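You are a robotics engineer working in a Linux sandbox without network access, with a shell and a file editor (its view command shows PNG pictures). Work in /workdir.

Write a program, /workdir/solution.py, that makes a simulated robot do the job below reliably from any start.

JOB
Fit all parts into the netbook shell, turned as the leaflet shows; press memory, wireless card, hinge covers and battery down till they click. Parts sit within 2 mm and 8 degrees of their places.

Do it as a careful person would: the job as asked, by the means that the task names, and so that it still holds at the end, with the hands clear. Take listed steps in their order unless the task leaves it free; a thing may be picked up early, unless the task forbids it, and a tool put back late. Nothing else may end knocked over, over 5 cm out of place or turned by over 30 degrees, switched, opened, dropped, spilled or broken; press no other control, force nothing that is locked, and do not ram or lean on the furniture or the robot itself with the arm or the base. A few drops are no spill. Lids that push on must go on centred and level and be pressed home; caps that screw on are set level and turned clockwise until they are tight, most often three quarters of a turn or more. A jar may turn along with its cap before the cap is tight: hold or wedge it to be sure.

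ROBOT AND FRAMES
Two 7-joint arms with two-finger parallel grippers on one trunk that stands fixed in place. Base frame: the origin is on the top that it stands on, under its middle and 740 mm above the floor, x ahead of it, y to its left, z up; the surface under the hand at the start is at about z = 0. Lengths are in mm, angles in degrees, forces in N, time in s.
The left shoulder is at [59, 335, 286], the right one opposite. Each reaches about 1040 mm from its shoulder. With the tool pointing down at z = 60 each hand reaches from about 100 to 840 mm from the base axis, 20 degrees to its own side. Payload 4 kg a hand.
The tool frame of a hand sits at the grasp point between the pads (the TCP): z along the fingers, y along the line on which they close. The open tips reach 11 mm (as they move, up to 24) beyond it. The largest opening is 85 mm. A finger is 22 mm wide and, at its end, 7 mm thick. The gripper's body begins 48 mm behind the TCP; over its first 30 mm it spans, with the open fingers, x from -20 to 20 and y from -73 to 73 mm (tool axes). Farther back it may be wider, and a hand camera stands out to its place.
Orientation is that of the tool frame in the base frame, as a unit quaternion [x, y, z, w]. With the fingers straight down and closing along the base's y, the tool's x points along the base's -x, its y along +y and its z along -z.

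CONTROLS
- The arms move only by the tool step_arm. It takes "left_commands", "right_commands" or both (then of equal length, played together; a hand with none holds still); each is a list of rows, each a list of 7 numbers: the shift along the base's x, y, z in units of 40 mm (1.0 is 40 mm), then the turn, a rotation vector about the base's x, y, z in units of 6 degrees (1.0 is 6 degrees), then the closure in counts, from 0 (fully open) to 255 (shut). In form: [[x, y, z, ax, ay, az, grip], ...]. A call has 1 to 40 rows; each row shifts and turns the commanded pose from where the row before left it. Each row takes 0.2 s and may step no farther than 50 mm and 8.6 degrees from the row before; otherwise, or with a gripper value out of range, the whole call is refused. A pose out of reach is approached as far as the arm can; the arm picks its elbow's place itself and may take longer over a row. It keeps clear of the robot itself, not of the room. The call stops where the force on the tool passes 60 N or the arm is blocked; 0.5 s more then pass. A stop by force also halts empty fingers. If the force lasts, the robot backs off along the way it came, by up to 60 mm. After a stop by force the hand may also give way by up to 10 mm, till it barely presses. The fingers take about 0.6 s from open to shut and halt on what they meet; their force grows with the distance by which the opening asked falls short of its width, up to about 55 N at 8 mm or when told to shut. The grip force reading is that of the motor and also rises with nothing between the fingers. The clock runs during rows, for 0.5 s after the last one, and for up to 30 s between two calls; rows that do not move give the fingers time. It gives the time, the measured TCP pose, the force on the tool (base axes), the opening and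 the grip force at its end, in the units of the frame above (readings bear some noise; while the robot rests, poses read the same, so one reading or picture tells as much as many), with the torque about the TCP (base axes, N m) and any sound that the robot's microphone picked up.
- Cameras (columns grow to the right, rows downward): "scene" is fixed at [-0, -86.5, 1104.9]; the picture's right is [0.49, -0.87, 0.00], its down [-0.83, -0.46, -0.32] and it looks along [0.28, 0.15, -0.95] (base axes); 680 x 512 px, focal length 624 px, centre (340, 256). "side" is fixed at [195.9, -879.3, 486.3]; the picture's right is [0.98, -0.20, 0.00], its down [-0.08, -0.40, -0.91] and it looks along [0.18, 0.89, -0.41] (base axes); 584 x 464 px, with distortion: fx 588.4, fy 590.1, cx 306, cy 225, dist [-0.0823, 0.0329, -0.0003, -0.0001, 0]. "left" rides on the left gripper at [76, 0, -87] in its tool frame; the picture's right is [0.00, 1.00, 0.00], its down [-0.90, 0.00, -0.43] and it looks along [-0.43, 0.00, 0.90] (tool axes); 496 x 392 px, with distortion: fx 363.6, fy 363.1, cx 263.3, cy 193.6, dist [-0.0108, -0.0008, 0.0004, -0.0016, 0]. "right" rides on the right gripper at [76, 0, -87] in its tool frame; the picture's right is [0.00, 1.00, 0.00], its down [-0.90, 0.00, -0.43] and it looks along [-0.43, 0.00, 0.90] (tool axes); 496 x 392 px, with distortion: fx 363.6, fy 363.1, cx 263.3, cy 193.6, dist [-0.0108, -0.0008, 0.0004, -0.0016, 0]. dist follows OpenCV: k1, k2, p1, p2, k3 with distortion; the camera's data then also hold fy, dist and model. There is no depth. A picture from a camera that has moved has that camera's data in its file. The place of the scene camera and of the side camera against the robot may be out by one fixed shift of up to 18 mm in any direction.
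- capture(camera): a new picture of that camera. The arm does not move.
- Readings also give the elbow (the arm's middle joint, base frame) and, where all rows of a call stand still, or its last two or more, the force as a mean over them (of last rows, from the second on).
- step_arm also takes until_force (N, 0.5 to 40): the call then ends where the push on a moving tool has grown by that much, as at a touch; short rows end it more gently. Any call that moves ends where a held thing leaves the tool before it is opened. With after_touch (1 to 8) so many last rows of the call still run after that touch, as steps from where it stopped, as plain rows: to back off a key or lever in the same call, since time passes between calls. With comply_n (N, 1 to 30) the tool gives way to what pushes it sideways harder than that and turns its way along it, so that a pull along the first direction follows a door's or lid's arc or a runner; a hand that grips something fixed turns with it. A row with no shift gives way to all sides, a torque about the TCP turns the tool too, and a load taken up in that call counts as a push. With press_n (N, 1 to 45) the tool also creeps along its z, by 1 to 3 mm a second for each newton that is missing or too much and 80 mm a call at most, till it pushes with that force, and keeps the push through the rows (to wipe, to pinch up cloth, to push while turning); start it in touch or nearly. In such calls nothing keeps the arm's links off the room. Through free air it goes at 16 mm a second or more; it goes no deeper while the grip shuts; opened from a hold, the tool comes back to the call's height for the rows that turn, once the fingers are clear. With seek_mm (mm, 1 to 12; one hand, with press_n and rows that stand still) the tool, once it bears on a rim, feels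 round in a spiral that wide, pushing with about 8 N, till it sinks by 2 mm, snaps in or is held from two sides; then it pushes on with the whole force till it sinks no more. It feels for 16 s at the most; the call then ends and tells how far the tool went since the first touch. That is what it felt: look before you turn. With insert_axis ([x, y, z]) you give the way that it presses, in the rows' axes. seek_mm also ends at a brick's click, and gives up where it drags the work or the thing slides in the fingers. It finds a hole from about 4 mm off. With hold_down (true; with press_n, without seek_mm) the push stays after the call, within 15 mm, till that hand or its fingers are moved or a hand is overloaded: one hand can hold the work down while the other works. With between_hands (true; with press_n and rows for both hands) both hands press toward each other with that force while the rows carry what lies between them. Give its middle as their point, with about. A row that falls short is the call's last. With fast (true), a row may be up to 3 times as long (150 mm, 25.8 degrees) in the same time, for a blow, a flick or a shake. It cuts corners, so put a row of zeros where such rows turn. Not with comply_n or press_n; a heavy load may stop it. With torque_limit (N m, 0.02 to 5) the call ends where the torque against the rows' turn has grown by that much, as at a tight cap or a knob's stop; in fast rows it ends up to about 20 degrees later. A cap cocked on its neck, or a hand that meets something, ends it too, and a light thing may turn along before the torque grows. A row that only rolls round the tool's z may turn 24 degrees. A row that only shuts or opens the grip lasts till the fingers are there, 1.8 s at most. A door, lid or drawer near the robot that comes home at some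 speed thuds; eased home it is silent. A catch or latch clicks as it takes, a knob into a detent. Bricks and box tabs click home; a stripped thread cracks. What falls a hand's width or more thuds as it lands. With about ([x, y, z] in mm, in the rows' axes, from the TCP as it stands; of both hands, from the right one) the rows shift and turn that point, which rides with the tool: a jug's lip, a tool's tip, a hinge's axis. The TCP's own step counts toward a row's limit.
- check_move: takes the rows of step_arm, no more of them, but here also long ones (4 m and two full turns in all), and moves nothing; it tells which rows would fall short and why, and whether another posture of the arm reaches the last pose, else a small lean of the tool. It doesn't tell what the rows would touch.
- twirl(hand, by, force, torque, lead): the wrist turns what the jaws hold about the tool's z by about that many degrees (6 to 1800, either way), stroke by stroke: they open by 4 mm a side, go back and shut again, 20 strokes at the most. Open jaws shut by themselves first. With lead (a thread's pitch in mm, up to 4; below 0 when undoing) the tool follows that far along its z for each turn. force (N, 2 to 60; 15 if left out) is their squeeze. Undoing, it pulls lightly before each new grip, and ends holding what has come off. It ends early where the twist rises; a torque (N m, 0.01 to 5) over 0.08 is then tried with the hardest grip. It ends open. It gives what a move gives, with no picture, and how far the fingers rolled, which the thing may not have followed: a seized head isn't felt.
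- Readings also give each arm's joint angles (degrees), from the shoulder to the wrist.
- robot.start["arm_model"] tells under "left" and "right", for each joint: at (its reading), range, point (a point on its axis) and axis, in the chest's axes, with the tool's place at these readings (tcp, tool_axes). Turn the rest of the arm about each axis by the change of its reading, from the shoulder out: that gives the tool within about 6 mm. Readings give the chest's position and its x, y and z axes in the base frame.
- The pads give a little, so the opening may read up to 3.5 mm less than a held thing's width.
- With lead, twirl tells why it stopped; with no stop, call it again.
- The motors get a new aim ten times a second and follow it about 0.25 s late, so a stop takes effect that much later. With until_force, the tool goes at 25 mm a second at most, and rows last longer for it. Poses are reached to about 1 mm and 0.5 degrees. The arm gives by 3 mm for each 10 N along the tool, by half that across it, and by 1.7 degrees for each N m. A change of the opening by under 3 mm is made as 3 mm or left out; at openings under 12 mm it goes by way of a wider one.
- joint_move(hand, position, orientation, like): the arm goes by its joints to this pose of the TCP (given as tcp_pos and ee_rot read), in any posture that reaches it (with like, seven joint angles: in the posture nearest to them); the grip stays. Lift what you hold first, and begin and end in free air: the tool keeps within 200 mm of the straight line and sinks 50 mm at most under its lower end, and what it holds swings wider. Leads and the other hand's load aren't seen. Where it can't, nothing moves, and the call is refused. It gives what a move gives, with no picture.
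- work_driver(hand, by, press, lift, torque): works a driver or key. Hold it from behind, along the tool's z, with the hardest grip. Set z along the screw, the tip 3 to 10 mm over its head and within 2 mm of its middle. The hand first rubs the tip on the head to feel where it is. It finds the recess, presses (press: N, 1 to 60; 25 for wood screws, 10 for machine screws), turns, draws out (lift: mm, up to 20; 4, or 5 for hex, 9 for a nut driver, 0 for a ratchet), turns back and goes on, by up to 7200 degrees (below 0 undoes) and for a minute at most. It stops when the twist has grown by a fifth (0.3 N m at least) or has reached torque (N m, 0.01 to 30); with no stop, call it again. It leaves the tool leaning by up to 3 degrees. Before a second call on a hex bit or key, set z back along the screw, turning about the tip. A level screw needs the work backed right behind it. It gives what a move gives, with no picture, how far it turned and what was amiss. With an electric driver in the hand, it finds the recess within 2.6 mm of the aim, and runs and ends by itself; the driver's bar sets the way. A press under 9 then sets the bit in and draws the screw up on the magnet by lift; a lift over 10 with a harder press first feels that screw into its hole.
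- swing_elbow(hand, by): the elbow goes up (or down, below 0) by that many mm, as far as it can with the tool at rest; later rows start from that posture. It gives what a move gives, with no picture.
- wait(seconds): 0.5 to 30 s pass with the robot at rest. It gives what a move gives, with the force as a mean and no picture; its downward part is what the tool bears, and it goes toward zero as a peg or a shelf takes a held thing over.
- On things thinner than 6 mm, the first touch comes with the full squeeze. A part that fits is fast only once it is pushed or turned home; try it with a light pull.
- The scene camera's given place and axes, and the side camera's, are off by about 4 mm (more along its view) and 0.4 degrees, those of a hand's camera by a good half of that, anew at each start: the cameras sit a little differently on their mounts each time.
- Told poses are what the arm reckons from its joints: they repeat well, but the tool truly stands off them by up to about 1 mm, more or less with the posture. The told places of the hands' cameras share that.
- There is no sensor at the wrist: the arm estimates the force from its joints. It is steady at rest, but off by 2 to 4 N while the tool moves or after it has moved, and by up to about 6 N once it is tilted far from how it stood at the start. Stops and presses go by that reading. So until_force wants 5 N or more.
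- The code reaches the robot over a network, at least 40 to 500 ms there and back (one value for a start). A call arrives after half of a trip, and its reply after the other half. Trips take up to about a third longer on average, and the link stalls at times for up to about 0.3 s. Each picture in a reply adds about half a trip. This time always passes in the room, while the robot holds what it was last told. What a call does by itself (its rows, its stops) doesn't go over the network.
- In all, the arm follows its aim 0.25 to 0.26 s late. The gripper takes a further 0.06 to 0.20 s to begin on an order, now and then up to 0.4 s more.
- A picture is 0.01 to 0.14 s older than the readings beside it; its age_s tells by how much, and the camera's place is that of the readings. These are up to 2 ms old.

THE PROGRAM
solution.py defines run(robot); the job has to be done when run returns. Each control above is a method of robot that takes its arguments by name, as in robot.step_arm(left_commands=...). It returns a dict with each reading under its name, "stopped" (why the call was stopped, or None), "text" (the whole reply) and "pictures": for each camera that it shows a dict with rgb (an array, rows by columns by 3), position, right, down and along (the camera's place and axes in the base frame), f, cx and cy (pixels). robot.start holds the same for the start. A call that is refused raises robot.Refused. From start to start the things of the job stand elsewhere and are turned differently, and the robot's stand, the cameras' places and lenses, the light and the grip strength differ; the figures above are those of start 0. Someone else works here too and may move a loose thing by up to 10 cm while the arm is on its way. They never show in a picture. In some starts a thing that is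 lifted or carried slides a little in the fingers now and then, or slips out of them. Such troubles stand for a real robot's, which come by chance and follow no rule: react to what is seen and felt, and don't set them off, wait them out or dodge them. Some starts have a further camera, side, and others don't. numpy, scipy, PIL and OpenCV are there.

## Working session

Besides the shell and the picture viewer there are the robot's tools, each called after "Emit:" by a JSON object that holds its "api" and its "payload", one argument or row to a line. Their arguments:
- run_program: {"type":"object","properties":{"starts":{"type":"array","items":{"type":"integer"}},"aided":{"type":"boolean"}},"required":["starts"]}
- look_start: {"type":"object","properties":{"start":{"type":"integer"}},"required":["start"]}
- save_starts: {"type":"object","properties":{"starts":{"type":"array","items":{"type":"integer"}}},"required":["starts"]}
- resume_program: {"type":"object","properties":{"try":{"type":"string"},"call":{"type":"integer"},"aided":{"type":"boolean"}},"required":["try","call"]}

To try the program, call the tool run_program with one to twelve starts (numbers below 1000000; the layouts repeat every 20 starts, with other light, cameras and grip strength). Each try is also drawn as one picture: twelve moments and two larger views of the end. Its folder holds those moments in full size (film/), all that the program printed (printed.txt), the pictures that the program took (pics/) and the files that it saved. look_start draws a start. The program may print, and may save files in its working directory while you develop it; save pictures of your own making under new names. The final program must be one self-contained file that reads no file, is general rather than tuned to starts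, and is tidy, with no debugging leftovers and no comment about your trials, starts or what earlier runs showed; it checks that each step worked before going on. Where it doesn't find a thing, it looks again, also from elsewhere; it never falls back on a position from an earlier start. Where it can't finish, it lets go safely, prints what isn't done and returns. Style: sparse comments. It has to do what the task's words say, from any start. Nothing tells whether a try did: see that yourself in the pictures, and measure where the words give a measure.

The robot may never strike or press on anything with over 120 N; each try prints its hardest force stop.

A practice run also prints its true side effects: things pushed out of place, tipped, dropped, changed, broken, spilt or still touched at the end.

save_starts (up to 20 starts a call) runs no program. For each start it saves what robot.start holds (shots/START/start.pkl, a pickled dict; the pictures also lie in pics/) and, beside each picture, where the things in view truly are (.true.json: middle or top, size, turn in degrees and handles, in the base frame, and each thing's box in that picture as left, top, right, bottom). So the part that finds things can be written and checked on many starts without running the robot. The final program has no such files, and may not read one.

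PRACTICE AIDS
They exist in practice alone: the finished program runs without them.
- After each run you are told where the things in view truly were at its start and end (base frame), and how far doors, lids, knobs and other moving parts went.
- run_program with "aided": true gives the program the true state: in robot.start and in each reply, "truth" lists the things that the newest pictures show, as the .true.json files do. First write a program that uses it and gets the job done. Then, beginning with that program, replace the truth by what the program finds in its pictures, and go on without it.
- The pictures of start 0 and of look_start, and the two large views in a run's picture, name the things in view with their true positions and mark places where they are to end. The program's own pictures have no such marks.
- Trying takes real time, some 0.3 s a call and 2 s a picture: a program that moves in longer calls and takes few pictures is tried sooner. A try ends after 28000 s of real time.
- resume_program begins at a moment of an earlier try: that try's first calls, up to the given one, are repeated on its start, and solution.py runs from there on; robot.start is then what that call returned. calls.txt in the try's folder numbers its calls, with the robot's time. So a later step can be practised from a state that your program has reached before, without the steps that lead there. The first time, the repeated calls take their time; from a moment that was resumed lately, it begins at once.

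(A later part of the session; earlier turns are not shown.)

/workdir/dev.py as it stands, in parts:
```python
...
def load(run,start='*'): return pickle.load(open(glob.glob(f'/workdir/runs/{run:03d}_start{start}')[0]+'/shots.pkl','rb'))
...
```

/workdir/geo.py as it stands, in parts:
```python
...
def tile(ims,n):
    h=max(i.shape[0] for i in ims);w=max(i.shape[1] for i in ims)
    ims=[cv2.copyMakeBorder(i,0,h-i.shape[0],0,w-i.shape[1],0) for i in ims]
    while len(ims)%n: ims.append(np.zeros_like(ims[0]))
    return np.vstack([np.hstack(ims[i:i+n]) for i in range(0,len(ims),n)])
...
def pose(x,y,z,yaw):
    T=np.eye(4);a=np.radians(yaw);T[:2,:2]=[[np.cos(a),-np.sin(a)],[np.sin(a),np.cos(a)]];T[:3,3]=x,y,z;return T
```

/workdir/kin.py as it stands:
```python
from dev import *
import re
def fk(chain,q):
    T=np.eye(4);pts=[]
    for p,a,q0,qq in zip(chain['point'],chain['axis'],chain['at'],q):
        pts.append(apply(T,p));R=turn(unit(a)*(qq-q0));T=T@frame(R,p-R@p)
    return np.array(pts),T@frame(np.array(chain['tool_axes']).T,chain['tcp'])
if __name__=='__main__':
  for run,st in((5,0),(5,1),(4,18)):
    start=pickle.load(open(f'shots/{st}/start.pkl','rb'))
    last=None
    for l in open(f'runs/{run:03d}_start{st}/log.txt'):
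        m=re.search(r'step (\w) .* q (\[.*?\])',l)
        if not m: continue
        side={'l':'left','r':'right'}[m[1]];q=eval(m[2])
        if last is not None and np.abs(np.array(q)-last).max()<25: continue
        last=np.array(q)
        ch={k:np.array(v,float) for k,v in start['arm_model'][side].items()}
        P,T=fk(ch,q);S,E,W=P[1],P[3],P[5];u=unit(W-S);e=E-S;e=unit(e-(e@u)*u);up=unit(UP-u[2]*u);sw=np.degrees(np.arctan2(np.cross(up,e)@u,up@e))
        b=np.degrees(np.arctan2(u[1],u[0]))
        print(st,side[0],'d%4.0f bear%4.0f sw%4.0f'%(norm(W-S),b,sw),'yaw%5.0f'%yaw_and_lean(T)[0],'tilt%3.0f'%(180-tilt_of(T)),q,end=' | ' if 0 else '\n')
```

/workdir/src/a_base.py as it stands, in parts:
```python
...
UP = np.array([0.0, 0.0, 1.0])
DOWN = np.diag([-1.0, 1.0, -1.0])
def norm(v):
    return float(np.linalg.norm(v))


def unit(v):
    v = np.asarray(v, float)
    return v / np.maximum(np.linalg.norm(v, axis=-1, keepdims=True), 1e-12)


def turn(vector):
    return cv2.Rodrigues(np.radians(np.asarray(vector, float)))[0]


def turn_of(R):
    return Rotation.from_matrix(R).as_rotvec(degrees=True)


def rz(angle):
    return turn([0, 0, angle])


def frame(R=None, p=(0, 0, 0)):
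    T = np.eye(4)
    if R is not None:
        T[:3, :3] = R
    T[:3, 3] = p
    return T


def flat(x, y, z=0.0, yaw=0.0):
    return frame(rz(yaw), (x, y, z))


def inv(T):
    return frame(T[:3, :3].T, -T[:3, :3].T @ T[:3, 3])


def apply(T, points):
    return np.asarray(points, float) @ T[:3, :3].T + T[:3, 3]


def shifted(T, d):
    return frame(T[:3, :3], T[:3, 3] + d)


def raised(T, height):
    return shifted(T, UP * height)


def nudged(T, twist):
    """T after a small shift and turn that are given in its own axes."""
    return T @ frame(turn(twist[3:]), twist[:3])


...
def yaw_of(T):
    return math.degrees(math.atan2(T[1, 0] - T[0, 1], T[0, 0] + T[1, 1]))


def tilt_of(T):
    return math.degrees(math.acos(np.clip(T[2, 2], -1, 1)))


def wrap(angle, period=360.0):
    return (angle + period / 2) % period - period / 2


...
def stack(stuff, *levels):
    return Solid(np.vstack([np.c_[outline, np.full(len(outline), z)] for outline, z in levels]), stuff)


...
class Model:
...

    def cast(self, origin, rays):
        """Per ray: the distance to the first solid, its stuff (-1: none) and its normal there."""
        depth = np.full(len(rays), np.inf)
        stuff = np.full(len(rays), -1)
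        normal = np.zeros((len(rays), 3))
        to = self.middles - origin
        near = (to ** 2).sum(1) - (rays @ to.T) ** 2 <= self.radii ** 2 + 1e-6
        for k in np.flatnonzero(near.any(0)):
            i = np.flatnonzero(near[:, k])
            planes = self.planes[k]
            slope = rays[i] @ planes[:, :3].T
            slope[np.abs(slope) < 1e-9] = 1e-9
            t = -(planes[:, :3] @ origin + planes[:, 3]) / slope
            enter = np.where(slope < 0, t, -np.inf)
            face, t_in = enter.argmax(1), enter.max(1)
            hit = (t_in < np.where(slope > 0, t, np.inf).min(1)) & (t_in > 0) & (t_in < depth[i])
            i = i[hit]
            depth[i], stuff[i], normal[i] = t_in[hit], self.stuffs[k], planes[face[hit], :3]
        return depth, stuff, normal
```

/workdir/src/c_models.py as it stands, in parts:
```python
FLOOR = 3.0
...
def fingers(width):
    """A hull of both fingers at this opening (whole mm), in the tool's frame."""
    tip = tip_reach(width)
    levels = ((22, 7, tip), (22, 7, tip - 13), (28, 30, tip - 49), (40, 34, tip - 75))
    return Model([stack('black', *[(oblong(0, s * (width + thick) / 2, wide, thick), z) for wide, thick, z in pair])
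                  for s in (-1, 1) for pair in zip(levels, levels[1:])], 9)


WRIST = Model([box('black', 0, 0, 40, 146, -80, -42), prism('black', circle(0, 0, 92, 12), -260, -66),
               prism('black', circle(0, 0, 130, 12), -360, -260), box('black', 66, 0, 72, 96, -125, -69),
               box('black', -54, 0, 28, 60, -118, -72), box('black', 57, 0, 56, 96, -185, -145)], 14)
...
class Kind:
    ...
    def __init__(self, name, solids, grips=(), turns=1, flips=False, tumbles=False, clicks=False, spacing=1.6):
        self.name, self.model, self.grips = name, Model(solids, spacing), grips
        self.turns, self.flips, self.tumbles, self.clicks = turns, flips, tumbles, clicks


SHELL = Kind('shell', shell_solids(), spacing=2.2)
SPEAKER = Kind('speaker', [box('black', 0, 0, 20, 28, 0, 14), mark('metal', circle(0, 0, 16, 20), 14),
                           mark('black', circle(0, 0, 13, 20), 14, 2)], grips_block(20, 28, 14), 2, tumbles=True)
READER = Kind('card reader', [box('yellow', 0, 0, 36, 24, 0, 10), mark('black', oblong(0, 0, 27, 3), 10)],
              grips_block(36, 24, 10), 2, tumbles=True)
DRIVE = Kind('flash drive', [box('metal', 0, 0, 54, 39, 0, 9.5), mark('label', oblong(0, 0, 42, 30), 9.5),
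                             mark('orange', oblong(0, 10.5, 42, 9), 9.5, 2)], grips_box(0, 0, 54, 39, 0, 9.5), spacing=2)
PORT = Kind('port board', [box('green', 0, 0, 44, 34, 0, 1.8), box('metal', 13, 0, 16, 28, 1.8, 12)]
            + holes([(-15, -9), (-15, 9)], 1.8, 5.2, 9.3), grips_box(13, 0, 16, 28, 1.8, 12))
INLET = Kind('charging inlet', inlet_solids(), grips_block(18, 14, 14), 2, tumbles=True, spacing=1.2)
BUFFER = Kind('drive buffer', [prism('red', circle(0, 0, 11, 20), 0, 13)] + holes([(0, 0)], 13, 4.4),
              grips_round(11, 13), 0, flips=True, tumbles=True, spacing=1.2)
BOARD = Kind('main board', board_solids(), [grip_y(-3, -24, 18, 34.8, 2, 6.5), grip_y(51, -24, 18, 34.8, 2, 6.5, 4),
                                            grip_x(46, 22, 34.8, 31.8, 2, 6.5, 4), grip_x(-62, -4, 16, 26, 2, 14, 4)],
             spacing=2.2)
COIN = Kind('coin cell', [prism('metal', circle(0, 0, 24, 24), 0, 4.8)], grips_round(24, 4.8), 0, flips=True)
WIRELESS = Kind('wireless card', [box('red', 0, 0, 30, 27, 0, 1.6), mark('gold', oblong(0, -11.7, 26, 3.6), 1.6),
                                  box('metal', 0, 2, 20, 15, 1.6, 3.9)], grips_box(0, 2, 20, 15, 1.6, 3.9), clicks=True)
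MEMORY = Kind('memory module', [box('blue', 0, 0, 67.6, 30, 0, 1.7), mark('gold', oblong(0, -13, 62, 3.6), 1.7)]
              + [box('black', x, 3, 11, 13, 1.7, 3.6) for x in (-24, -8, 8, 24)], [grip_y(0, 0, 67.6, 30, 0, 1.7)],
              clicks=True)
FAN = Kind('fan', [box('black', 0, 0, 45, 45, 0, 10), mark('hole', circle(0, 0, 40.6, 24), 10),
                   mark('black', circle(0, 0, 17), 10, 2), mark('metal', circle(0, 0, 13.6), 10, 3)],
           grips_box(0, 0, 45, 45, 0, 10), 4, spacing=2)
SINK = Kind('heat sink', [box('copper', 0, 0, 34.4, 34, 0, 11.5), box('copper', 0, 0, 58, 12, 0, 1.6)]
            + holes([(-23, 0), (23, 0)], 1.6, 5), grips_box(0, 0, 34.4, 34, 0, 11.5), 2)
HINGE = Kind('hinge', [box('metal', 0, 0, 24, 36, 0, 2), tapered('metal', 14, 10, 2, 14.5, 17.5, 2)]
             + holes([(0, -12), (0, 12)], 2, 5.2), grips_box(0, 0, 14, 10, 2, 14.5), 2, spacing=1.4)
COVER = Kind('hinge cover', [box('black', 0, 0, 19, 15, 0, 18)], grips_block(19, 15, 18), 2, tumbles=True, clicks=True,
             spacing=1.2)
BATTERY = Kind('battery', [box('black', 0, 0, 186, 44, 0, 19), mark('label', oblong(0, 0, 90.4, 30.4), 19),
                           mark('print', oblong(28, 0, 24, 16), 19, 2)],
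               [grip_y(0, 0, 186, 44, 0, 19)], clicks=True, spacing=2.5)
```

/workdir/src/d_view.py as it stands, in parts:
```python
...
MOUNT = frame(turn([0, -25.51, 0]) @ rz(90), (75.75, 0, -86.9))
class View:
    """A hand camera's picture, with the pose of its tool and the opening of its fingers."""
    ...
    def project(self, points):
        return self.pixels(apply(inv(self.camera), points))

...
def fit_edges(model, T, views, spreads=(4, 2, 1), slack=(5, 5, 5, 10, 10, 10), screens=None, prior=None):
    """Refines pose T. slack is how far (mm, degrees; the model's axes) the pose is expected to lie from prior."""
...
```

```bash
cd /workdir && grep -A0 "CHECK" runs/006_start0/log.txt | cut -c1-700; grep -E "^  (ax|z cmd|y cmd|err)" runs/006_start0/log.txt; grep -A22 "swin" runs/006_start0/log.txt | cut -c1-200 | head -24
```

```text
CHECK 3 {'stopped': None, 'text': 'every row is in reach', 'every row is in reach': ''}
CHECK 4 {'stopped': None, 'text': 'left hand would fall short: row 3, 4 (row 3: the arm would meet the other arm; short by 12.0 mm and 0.0 degrees; no clear posture reaches the last pose from here; it does with the tool turned by [-30.0, 0.0, 0.0] degrees about the base axes)', 'left hand would fall short': 'row 3, 4 (row 3: the arm would meet the other arm; short by 12.0 mm and 0.0 degrees; no clear posture reaches the last pose from here; it does with the tool turned by [-30.0, 0.0, 0.0] degrees about the base axes)'}
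--
CHECK 6 {'stopped': None, 'text': 'every row is in reach', 'every row is in reach': ''}
CHECK 6 {'stopped': None, 'text': "left hand would fall short: row 6 (row 6: the arm would meet the robot's body; short by 39.0 mm and 0.0 degrees; no clear posture reaches the last pose from here)", 'left hand would fall short': "row 6 (row 6: the arm would meet the robot's body; short by 39.0 mm and 0.0 degrees; no clear posture reaches the last pose from here)"}
CHECK 5 {'stopped': None, 'text': "left hand would fall short: row 5 (row 5: the arm would meet the robot's body; short by 59.0 mm and 0.0 degrees; no clear posture reaches the last pose from here)", 'left hand would fall short': "row 5 (row 5: the arm would meet the robot's body; short by 59.0 mm and 0.0 degrees; no clear posture reaches the last pose from here)"}
CHECK 5 {'stopped': None, 'text': 'left hand would fall short: row 4, 5 (row 4: joint 4 at its end (1 is at the shoulder); short by 64.0 mm and 0.0 degrees; no clear posture reaches the last pose from here)', 'left hand would fall short': 'row 4, 5 (row 4: joint 4 at its end (1 is at the shoulder); short by 64.0 mm and 0.0 degrees; no clear posture reaches the last pose from here)'}
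CHECK 4 {'stopped': None, 'text': 'left hand would fall short: row 3, 4 (row 3: joint 4 at its end (1 is at the shoulder); short by 30.0 mm and 0.0 degrees; no clear posture reaches the last pose from here)', 'left hand would fall short': 'row 3, 4 (row 3: joint 4 at its end (1 is at the shoulder); short by 30.0 mm and 0.0 degrees; no clear posture reaches the last pose from here)'}
  err [-0.71  0.55 -0.55 -0.07 -0.04  0.04] told [ 0.2   0.4  -0.2  -0.16  0.   -0.  ]
  ax 0 0.3 cam [-0.85  0.71  0.55] told [-0.7 -0.2  0.3]
  ax 0 0.3 cam [-0.36  0.22  0.46] told [-0.6 -0.5  0.1]
  ax 0 0.3 cam [-0.66  0.21  0.45] told [-0.8 -0.5  0.3]
  ax 0 -0.3 cam [-0.36  0.21  0.45] told [-0.5 -0.5  0.3]
  ax 0 -0.3 cam [-0.06  0.22  0.46] told [-0.2 -0.5  0.3]
  ax 0 -0.3 cam [0.24 0.21 0.45] told [ 0.1 -0.5  0.3]
  ax 0 1 cam [-0.76  0.22  0.46] told [-0.9 -0.5  0.3]
  ax 0 -1 cam [0.25 0.21 0.45] told [ 0.1 -0.5  0.3]
  ax 1 0.3 cam [-0.24  0.73  0.77] told [-0.1  0.2  0.6]
  ax 1 0.3 cam [-0.34  0.44  0.68] told [-0.1 -0.1  0.5]
  ax 1 0.3 cam [-0.24  0.13  0.67] told [-0.1 -0.4  0.5]
  ax 1 -0.3 cam [-0.24  0.43  0.67] told [-0.1 -0.1  0.5]
  ax 1 -0.3 cam [-0.24  0.73  0.67] told [-0.1  0.2  0.5]
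  ax 1 -0.3 cam [-0.24  1.04  0.68] told [-0.1  0.5  0.5]
  ax 1 1 cam [-0.24  0.03  0.67] told [-0.1 -0.5  0.5]
  ax 1 -1 cam [-0.24  1.03  0.67] told [-0.1  0.5  0.5]
  ax 2 0.3 cam [-0.24  1.03  0.37] told [-0.1  0.5  0.2]
  ax 2 0.3 cam [0.17 0.22 0.86] told [ 0.3 -0.7  0.7]
  ax 2 0.3 cam [0.17 0.22 0.56] told [ 0.3 -0.6  0.4]
  ax 2 -0.3 cam [0.17 0.22 0.86] told [ 0.3 -0.6  0.7]
  ax 2 -0.3 cam [0.16 0.22 1.16] told [ 0.3 -0.6  1. ]
  ax 2 -0.3 cam [0.25 0.11 0.65] told [ 0.2 -0.6  0.3]
  ax 2 1 cam [0.27 0.21 0.75] told [ 0.1 -0.3  0.7]
  ax 2 -1 cam [0.04 0.24 0.68] told [ 0.  -0.1  0.3]
  z cmd 38.5 told 38.7 [-0.3 -0.5  1.5]
  z cmd 37.5 told 37.9 [ 0.1 -0.6  2.2]
  z cmd 36.5 told 36.9 [-0.1 -1.8  2.6]
  z cmd 35.5 told 35.8 [ 0.3 -1.3  1.6]
  z cmd 34.5 told 34.9 [ 0.9 -0.4  2.5]
  z cmd 33.5 told 34.8 [0.3 0.1 4.7]
  z cmd 32.5 told 34.8 [-0.2  0.5  7.4]
  z cmd 31.5 told 34.8 [-0.6  0.9  9.6]
  z cmd 30.5 told 34.8 [-1.1  1.3 12. ]
  y cmd 117.0 told 117.1 [ 1.4 -0.1  1.3]
  y cmd 118.0 told 117.6 [ 1.4 -0.7  2. ]
  y cmd 119.0 told 118.8 [ 1.  -1.2  1.6]
  y cmd 120.0 told 119.7 [ 1.  -0.3  1.7]
  y cmd 121.0 told 121.0 [-0.3 -1.5  0.3]
  y cmd 122.0 told 122.0 [-0.5 -1.1  1.3]
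  y cmd 123.0 told 123.1 [ 0.3 -2.4  1.8]
  y cmd 124.0 told 123.0 [-0.1 -2.1  1.9]
  err [-0.5   0.5  -0.8   0.1  -0.23 -0.04] told [ 0.3   0.8  -0.2  -0.   -0.16 -0.16]
  err [-0.39  0.45 -1.59 -0.23  0.08  0.  ] told [-0.36  0.   -1.3  -0.23  0.11  0.  ]
  err [ -0.53   0.18 -18.51  -0.05  -0.08   0.3 ] told [  0.24   0.2  -18.1   -0.16   0.     0.32]
  err [-0.24  0.52 -0.79  0.47 -0.22 -0.18] told [-0.36  1.5  -0.7   0.46 -0.34 -0.23]
  err [-1.13  0.23 -0.11  0.03 -0.03 -0.36] told [-0.58  0.3   0.06  0.04 -0.03 -0.33]
  err [ 27.14  -3.91  -6.4    6.09 -24.43 -27.3 ] told [ 27.19  -4.31  -6.05   6.03 -24.4  -27.41]
  #82 t105 swin l 0 g [352.3, -0.2, 55.4] F [0.6, -0.2, 1.4] w 85.1 0.1 q [39, 39, -14, 106, 15, 37, 28] {'hand': 'left', 'by': 100} ['left hand out of reach, approached as far as the arm can: row 1']
t: 104.9
left_tcp_pos: [352.3, -0.2, 55.4]
left_ee_rot: [0.708, -0.706, 0.0, -0.002]
left_force: [0.6, -0.2, 1.4]
left_moment: [0.11, 0.06, 0.04]
left_grip_width: 85.1
left_finger_force: 0.1
left_joint angles: [38.9, 38.7, -14.0, 106.0, 14.8, 37.2, 28.1]
left_elbow: [266.9, 169.9, 615.0]
left hand out of reach, approached as far as the arm can: row 1
right_tcp_pos: [259.1, -682.5, 331.6]
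right_ee_rot: [0.258, 0.966, 0.001, 0.001]
right_force: [0.5, 1.7, 0.2]
right_moment: [-0.33, 0.11, -0.05]
right_grip_width: 85.1
right_finger_force: 0.0
right_joint angles: [-48.5, 13.0, 15.9, 87.4, -3.8, 80.2, -145.2]
right_elbow: [120.0, -406.1, 694.9]
chest position: [0.1, -0.0, 285.7]
chest axes: [[1.0, 0.0, 0.0], [0.0, 1.0, 0.0], [0.0, 0.0, 1.0]]
  #83 t108 step l 12 g0 [123.0, 122.0, 97.2] F [-0.4, 0.1, 1.2] w 85.1 0.1 q [35, 19, -46, 143, 31, 27, 72]  
  #84 t111 step l 3 g0 [122.6, 122.2, 67.8] F [-0.8, -0.2, 2.1] w 85.1 0.1 q [32, 31, -55, 145, 59, 29, 42]  
```

```bash
cd /workdir && python3 - <<'E'
from dev import *
S=load(6);M=pickle.load(open('mounts.pkl','rb'))
V=[View(s,M[0],s['width']) for s in S]
scr=lambda v:[(fingers(round(v.width)),v.tool)]
T=flat(353,0,8,-90);T=fit_edges(SHELL.model,T,V[:1],(5,3,1.5,1),screens=scr).pose
out=[]
for s,v in zip(S,V):
    if s['tag'] in('step','press'):
        f=fit_edges(SHELL.model,T,[v],(3,1.5,1),(3,3,3,.05,.05,.3),screens=scr);out.append(np.r_[f.pose[:3,3]-T[:3,3],yaw_of(f.pose)-yaw_of(T)])
print(T[:3,3]);print(np.array(out)[[0,1,2,3,4,5,6,9,10,11,12,17,18,19,-4,-3,-2,-1]])
ims=[]
for s,v in zip(S,V):
    if s['tag']=='cover':
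        c=v.project(np.array([115.4,122.2,9]));f=5
        ims.append(cv2.warpAffine(v.rgb[:,:,::-1],np.array([[f,0,190-f*c[0]],[0,f,190-f*c[1]]]),(380,380),flags=cv2.INTER_CUBIC))
cv2.imwrite('v/a.png',np.clip(tile(ims,5).astype(float)*1.8,0,255).astype(np.uint8))
E
```

```text
[352.8    0.33   8.01]
[[-0.    0.    0.    0.  ]
 [-0.03  0.02 -0.   -0.  ]
 [ 0.07 -0.1  -0.21 -0.01]
 [ 0.05 -0.1  -0.21 -0.01]
 [ 0.04 -0.1  -0.23 -0.01]
 [ 0.03 -0.09 -0.22 -0.01]
 [ 0.03 -0.09 -0.24 -0.01]
 [ 0.02 -0.08  0.04  0.  ]
 [-0.05 -0.1   0.01  0.  ]
 [ 0.04 -0.11 -0.   -0.  ]
 [ 0.04 -0.1   0.   -0.  ]
 [ 0.04 -0.09  0.   -0.  ]
 [-0.03 -0.02 -0.21 -0.  ]
 [-0.01 -0.04 -0.16 -0.01]
 [-0.01 -0.12  0.01  0.02]
 [ 0.18  0.06 -0.08  0.02]
 [ 0.12  1.58  0.1  -0.03]
 [ 0.16  2.15 -0.08 -0.05]]
```

View /workdir/v/a.png

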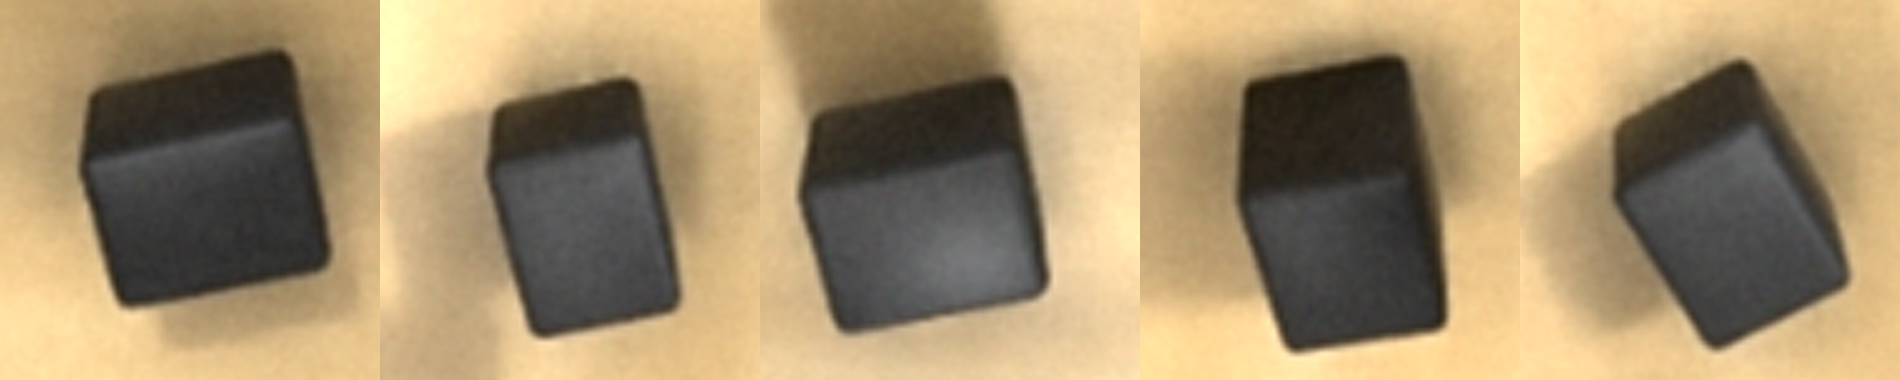

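```bash
cd /workdir
cat > src/f_bench.py <<'E'

# ---------------------------------------------------------------- what stands on the bench

class Thing:
    def __init__(self, kind, pose):
        self.kind, self.pose = kind, pose
        self.seat = None

    @property
    def middle(self):
        return apply(self.pose, self.kind.model.middle)

    def cloud(self):
        return apply(self.pose, self.kind.model.seen_from_above(self.pose))


class Seat:
    """A part's place: on which thing, where in its frame, and how high the walls or pegs round it stand."""

    def __init__(self, kind, on, x, y, z, rim):
        self.kind, self.on, self.place, self.rim = kind, on, flat(x, y, z), rim
        self.thing = None
        self.done = False

    def poses(self):
        turns = self.kind.turns or 24
        poses = [self.on.thing.pose @ self.place @ flat(0, 0, 0, 360 * k / turns) for k in range(turns)]
        return poses + [T @ self.kind.flip for T in poses if self.kind.flips]

    def nearest(self, T):
        """The pose in this seat that is turned most like T."""
        best = max(self.poses(), key=lambda S: np.trace(S[:3, :3].T @ T[:3, :3]))
        return best if self.kind.turns else best @ flat(0, 0, 0, yaw_of(inv(best) @ T))


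def leaflet_seats(shell):
    """The places in the order in which the leaflet fills them."""
    board = Seat(BOARD, shell, -53, -8, 5.5, 6.5)
    hinges = [Seat(HINGE, shell, x, 62, FLOOR, 8) for x in (-114, 114)]
    return [Seat(SPEAKER, shell, -114, -71, FLOOR, 3.5), Seat(SPEAKER, shell, 114, -71, FLOOR, 3.5),
            Seat(READER, shell, -50, -72, FLOOR, 3.5), Seat(DRIVE, shell, 55, -64, FLOOR, 3.5),
            Seat(PORT, shell, 102, -24, 5.5, 6.5), Seat(INLET, shell, 117, 20, FLOOR, 3.5),
            Seat(BUFFER, shell, 19, -64, FLOOR, 10), Seat(BUFFER, shell, 91, -64, FLOOR, 10),
            board,
            Seat(COIN, board, -32, -24, 3.3, 1.7), Seat(WIRELESS, board, 46, 22, 4, 2.5), Seat(MEMORY, board, 24, -24, 4, 2.5),
            Seat(FAN, shell, 52, 9, FLOOR, 3.5), Seat(SINK, board, -22, 17, 3.2, 8.3),
            *hinges, *[Seat(COVER, hinge, 0, 0, 2, 15.5) for hinge in hinges],
            Seat(BATTERY, shell, 0, 63, FLOOR, 3.5)]


class Bench:
    """The known things, and a map of how high anything else may stand."""

    CELL = 5.0
    CORNER = np.array([-500.0, -1200.0])
    SHAPE = (360, 480)

    def __init__(self, posts):
        self.things = []
        self.table = 0.0
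        self.grid = self.CORNER + self.CELL * (np.moveaxis(np.indices(self.SHAPE), 0, -1) + 0.5)
        self.posts = np.zeros(self.SHAPE)
        for middle, radius, height in posts:
            self.posts[np.linalg.norm(self.grid - middle[:2], axis=-1) < radius] = height
        self.hull = self.posts.copy()

    def cells(self, points):
        ij = np.clip((points[..., :2] - self.CORNER) // self.CELL, 0, np.array(self.SHAPE) - 1).astype(int)
        return ij[..., 0], ij[..., 1]

    def heights(self, without=None):
        heights = np.maximum(self.hull, self.table)
        for thing in self.things:
            if thing is not without:
                points = thing.cloud()
                np.maximum.at(heights, self.cells(points), points[:, 2])
        return ndimage.grey_dilation(heights, 3)

    def headroom(self, heights, poses, points):
        """How far these points of the hand stay above everything, in the worst of these poses."""
        poses = np.array(poses)
        p = points @ poses[:, :3, :3].transpose(0, 2, 1) + poses[:, None, :3, 3]
        return (p[..., 2] - heights[self.cells(p)]).min()

    def cloud(self, middle, reach, without=None):
        """Points on everything near middle, the table included."""
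        steps = np.arange(-reach, reach, 3.0)
        ground = np.stack(np.meshgrid(middle[0] + steps, middle[1] + steps, [0.0]), -1).reshape(-1, 3)
        ground[:, 2] = np.maximum(self.hull[self.cells(ground)], self.table)
        points = np.vstack([ground] + [t.cloud() for t in self.things if t is not without
                                       and norm(t.middle - middle) < 1.5 * reach + t.kind.model.radius])
        return points[(np.abs(points[:, :2] - middle[:2]) < reach).all(1)]
E
cat > src/g_arm.py <<'E'

# ---------------------------------------------------------------- the arms

CRUISE = 44.0


def tool_turn(yaw, pitch=0.0):
    """Fingers down, turned by yaw; pitch leans the tool so that its camera looks more nearly straight down."""
    return rz(yaw) @ turn([0, pitch, 0]) @ DOWN


def yaw_and_lean(T):
    R = T[:3, :3] @ DOWN
    yaw = yaw_of(R)
    return yaw, turn_of(rz(-yaw) @ R)


def lean_of(T):
    return 180 - tilt_of(T)


def backed(T, distance):
    return shifted(T, -distance * T[:3, 2])


class Arm:
    """Moves one arm. goal is the commanded pose, pose the measured one."""

    def __init__(self, robot, side):
        self.robot, self.side = robot, side
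        chain = robot.start['arm_model'][side]
        chest = frame(np.array(robot.start['chest axes']).T, robot.start['chest position'])
        joints = apply(chest, chain['point'])
        self.shoulder = joints[1]
        self.upper, self.fore = norm(joints[3] - joints[1]), norm(joints[5] - joints[3])
        self.wrist = norm(apply(chest, chain['tcp']) - joints[5])
        self.outward = 1 if side == 'left' else -1
        self.mount = MOUNT
        self.counts = 0
        self.offset = np.zeros(3)
        self.heard = ''
        self.read(robot.start)
        self.goal = self.pose

    def read(self, reply):
        R = Rotation.from_quat(reply[self.side + '_ee_rot']).as_matrix()
        self.pose = frame(R, reply[self.side + '_tcp_pos'] + self.offset)
        self.force = np.array(reply[self.side + '_force'], float)
        self.width = float(reply[self.side + '_grip_width'])
        self.joints = np.array(reply[self.side + '_joint angles'], float)
        self.elbow = np.array(reply[self.side + '_elbow'], float)
        self.heard += reply.get('text', '')

    def posture(self, T):
        """With the elbow up: the span from shoulder to wrist, its bearing, the wrist's bend and the last joint's winding."""
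        v = T[:3, 3] - self.wrist * T[:3, 2] - self.shoulder
        span, bearing = norm(v), math.atan2(v[1], v[0])
        d = min(max(span, 150.0), self.upper + self.fore - 1)
        slope = math.asin(v[2] / span) - math.acos((self.fore ** 2 + d ** 2 - self.upper ** 2) / (2 * self.fore * d))
        cb, sb, cs, ss = math.cos(bearing), math.sin(bearing), math.cos(slope), math.sin(slope)
        M = np.array([[-ss * cb, -ss * sb, cs], [sb, -cb, 0], [cs * cb, cs * sb, ss]]) @ T[:3, :3]
        bend, aside = tilt_of(M), wrap(math.degrees(math.atan2(M[1, 2], M[0, 2])), 180)
        return span, math.degrees(bearing), bend, wrap(aside * min(1.0, bend / 30) - yaw_of(M))

    def strain(self, T):
        """0 for a comfortable pose, infinite for one out of reach."""
        span, bearing, bend, winding = self.posture(T)
        if not 245 < span < self.upper + self.fore - 12 or bend > 113 or abs(winding) > 163 or abs(bearing) > 140:
            return math.inf
        return (max(0, span - 640) + max(0, 330 - span) + max(0, abs(winding) - 120) + 2 * max(0, 20 - bend)) / 30

    def path(self, A, B, winding, step):
        """Poses from A to B, swinging round the shoulder and turning the way that the last joint allows."""
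        (yaw_a, lean_a), (yaw_b, lean_b) = yaw_and_lean(A), yaw_and_lean(B)
        (_, bearing_a, _, begin), (_, bearing_b, _, end) = self.posture(A), self.posture(B)
        begin = winding + wrap(begin - winding)
        if abs(wrap(yaw_b - yaw_a)) < 15 and abs(wrap(end - begin)) < 25:
            end = begin + wrap(end - begin)
        change = end - begin + bearing_b - bearing_a
        change += wrap(yaw_b - yaw_a - change)
        a, b = A[:3, 3], B[:3, 3]
        za, zb = (complex(*(p - self.shoulder)[:2]) for p in (a, b))
        sweep = np.angle(zb) - np.angle(za)
        length = norm(b - a) if abs(sweep) < 0.3 else norm([sweep * max(abs(za), abs(zb)), abs(zb) - abs(za), (b - a)[2]])
        n = max(1, math.ceil(length / step), math.ceil((abs(change) + norm(lean_b - lean_a)) / 8))
        poses = []
        for s in np.arange(1, n + 1) / n:
            p = a + s * (b - a)
            if abs(sweep) >= 0.3:
                z = (abs(za) + s * (abs(zb) - abs(za))) * np.exp(1j * (np.angle(za) + s * sweep))
                p[:2] = self.shoulder[:2] + [z.real, z.imag]
            poses.append(frame(rz(yaw_a + s * change) @ turn(lean_a + s * (lean_b - lean_a)) @ DOWN, p))
        return poses, end

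    def legs(self, stops, step=45.0):
        legs, last, winding = [], self.goal, -self.joints[6] * self.outward
        for stop in stops:
            leg, winding = self.path(last, stop, winding, step)
            legs.append(leg)
            last = stop
        return legs

    def rows(self, poses):
        return [[float(x) for x in np.r_[(B[:3, 3] - A[:3, 3]) / 40, turn_of(B[:3, :3] @ A[:3, :3].T) / 6]] + [self.counts]
                for A, B in zip([self.goal] + poses, poses)]

    def can(self, stops):
        """Asks the robot whether it could go through these poses."""
        legs = self.legs(stops)
        for stride in (2, 3, 5, 8, 12):
            poses = [T for leg in legs for T in leg[::-stride][::-1]]
            if len(poses) <= 40:
                break
        try:
            reply = self.robot.check_move(**{self.side + '_commands': self.rows(poses)})
        except self.robot.Refused:
            return False
        return 'fall short' not in reply['text']

    def send(self, rows, **options):
        reply = self.robot.step_arm(**{self.side + '_commands': rows}, **options)
        self.read(reply)
        return reply['stopped']

    def still(self, n):
        return [[0.0] * 6 + [self.counts]] * n

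    def move(self, *stops, rest=1, step=45.0, **options):
        """Goes through these poses, halting briefly at each; tells whether nothing stopped it."""
        poses = [T for leg in self.legs(stops, step) for T in leg + leg[-1:] * (len(leg) > 1)]
        rows = self.rows(poses) + self.still(rest)
        for k in range(0, len(rows), 40):
            if self.send(rows[k:k + 40], **options):
                self.goal = self.pose
                return False
        self.goal = stops[-1]
        return True

    def command_for(self, T):
        """The command that brings the tool to T, if it stands off its command as it does now."""
        return frame(T[:3, :3] @ self.pose[:3, :3].T @ self.goal[:3, :3], T[:3, 3] + self.goal[:3, 3] - self.pose[:3, 3])

    def home_in(self, T):
        """Comes to T always from the same side, so that the joints' friction leaves the same error each time."""
        T = self.command_for(T)
        above = backed(T, 5)
        return self.move(nudged(above, [1.2, 1.2, 0, 0, 0, 0.8]), above, backed(T, 2), T)

    def open_to(self, width):
        self.counts = int(np.clip(round((85.2 - width) * 3), 0, 255))

    def jaws(self, width):
        self.open_to(width)
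        self.send(self.still(1))
        self.send(self.still(1))

    def raise_elbow(self):
        way = unit(self.pose[:3, 3] - self.wrist * self.pose[:3, 2] - self.shoulder)
        out = self.elbow - self.shoulder
        out -= (out @ way) * way
        top = unit(UP - way[2] * way)
        if unit(out) @ top < 0.9 and norm(out) * top[2] - out[2] > 8:
            self.read(self.robot.swing_elbow(hand=self.side, by=float(norm(out) * top[2] - out[2])))

    def look(self):
        view = View(self.robot.capture(camera=self.side)['pictures'][self.side], self.mount, self.width)
        self.offset = self.offset + view.tool[:3, 3] - self.pose[:3, 3]
        self.pose = view.tool
        return view


class Hand(Arm):
    """An arm that knows the bench and what it holds; hold is the held thing's pose in the tool's frame."""

    def __init__(self, robot, side):
        super().__init__(robot, side)
        self.bench = None
        self.held, self.hold = None, None
        self.parked = False

    def low_points(self):
        points = [fingers(round(w)).cloud for w in {self.width, max(0.0, 85.2 - self.counts / 3)}]
        if self.held:
            points.append(apply(self.hold, self.held.kind.model.edge_points[::3]))
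        return np.vstack(points)

    def lifted(self, T, height=CRUISE):
        return raised(T, max(0.0, self.bench.table + height - apply(T, self.low_points())[:, 2].min()))

    def routes(self, B):
        """Ways to B as lists of stops, each with the legs on which the fingers have to be clear of everything."""
        A = self.goal
        yield [B], [0]
        bearings = [self.posture(T)[1] for T in (A, B)]
        hubs = [self.shoulder + rz(bearing)[:, 0] * radius
                for radius in (400, 310, 500) for bearing in (np.mean(bearings), *bearings, -30 * self.outward)]
        for height in (CRUISE, 110, 200, 330):
            a, b = self.lifted(A, height), self.lifted(B, height)
            yield [a, b, B], [1]
            for hub in hubs:
                c, d = (frame(T[:3, :3], [hub[0], hub[1], max(a[2, 3], b[2, 3])]) for T in (a, b))
                yield [a, c, d, b, B], [1, 2, 3]

    def travel(self, B):
        """Goes to B by a way that is clear of the room and in the arm's reach; tells whether it got there."""
        heights, low = self.bench.heights(self.held), self.low_points()
        leeway = min(4.0, self.bench.headroom(heights, [self.goal, B], WRIST.cloud) - 1)
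        refusals = 0
        for stops, open_legs in self.routes(B):
            legs = self.legs(stops, 20.0)
            if (self.bench.headroom(heights, sum(legs, []), WRIST.cloud) < leeway
                    or self.bench.headroom(heights, sum((legs[k] for k in open_legs), []), low) < 4):
                continue
            stops = [T for T, last in zip(stops, [self.goal] + stops) if np.abs(T - last).max() > 1e-3] or [B]
            if self.can(stops):
                self.parked = False
                if not self.move(*stops):
                    return False
                self.raise_elbow()
                if norm(self.pose[:3, 3] - B[:3, 3]) > 2.5:
                    self.goal = self.pose
                return norm(self.pose[:3, 3] - B[:3, 3]) < 8
            refusals += 1
            if refusals == 5:
                break
        return False
E
rm src/f_arm.py
python3 - <<'E'
s=open('/workdir/src/a_base.py').read()
s=s.replace('''    def cast(self, origin, rays):''','''    def seen_from_above(self, T):
        return np.vstack([self.corners, self.edge_points, self.skin[self.normals @ T[2, :3] > 0.2]])

    def cast(self, origin, rays):''')
open('/workdir/src/a_base.py','w').write(s)
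s=open('/workdir/src/c_models.py').read()
s=s.replace('''        self.turns, self.flips, self.tumbles, self.clicks = turns, flips, tumbles, clicks
''','''        self.turns, self.flips, self.tumbles, self.clicks = turns, flips, tumbles, clicks
        self.flip = frame(turn([180, 0, 0]), 2 * self.model.middle)
''')
open('/workdir/src/c_models.py','w').write(s)
E
cat > t1.py <<'E'
from kin import *
class R: pass
for run,st in((5,0),(5,1),(6,0)):
    r=R();r.start=pickle.load(open(f'shots/{st}/start.pkl','rb'));A={s:Arm(r,s) for s in('left','right')};E=[]
    for l in open(f'runs/{run:03d}_start{st}/log.txt'):
        m=re.search(r'step (\w) .* q (\[.*?\])',l)
        if not m: continue
        side={'l':'left','r':'right'}[m[1]];q=eval(m[2]);a=A[side]
        ch={k:np.array(v,float) for k,v in r.start['arm_model'][side].items()}
        P,T=fk(ch,q);T=shifted(T,r.start['chest position']);p=a.posture(T)
        e=(round(p[2]-q[5]),round(wrap(p[3]+q[6]*a.outward)))
        if e not in E:E.append(e)
    print(E)
print(a.upper,a.fore,a.wrist)
E
python3 t1.py
```

```text
[(2, -12), (1, 7), (0, -1), (1, -4), (0, 2), (3, -13), (-2, -6), (-5, -24), (-12, -44), (-3, -24), (0, 0), (-2, 23), (1, 20), (-25, -69), (3, 7), (0, -3), (4, 17), (-3, 7), (-8, 29), (-17, 49), (-5, 31), (0, 9), (-1, -16), (1, -13), (-28, 62)]
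[(0, 0), (-1, -2), (0, -1), (0, -2), (0, 2), (2, -6), (1, 8), (0, 7), (-2, 0), (0, 3), (-1, 7), (-3, 11), (-3, 1), (2, -9), (1, -17), (-1, -3)]
[(0, -1), (0, -4), (0, -7), (-1, -13), (-1, -16), (-1, -15), (-1, -18), (-1, -14), (-4, -35), (-14, -66), (-2, -30), (-17, -65), (-45, -88), (-48, -77), (-53, -78), (-69, -97), (-59, -92)]
420.8219338390051 314.39783714268776 309.50235863398524
```

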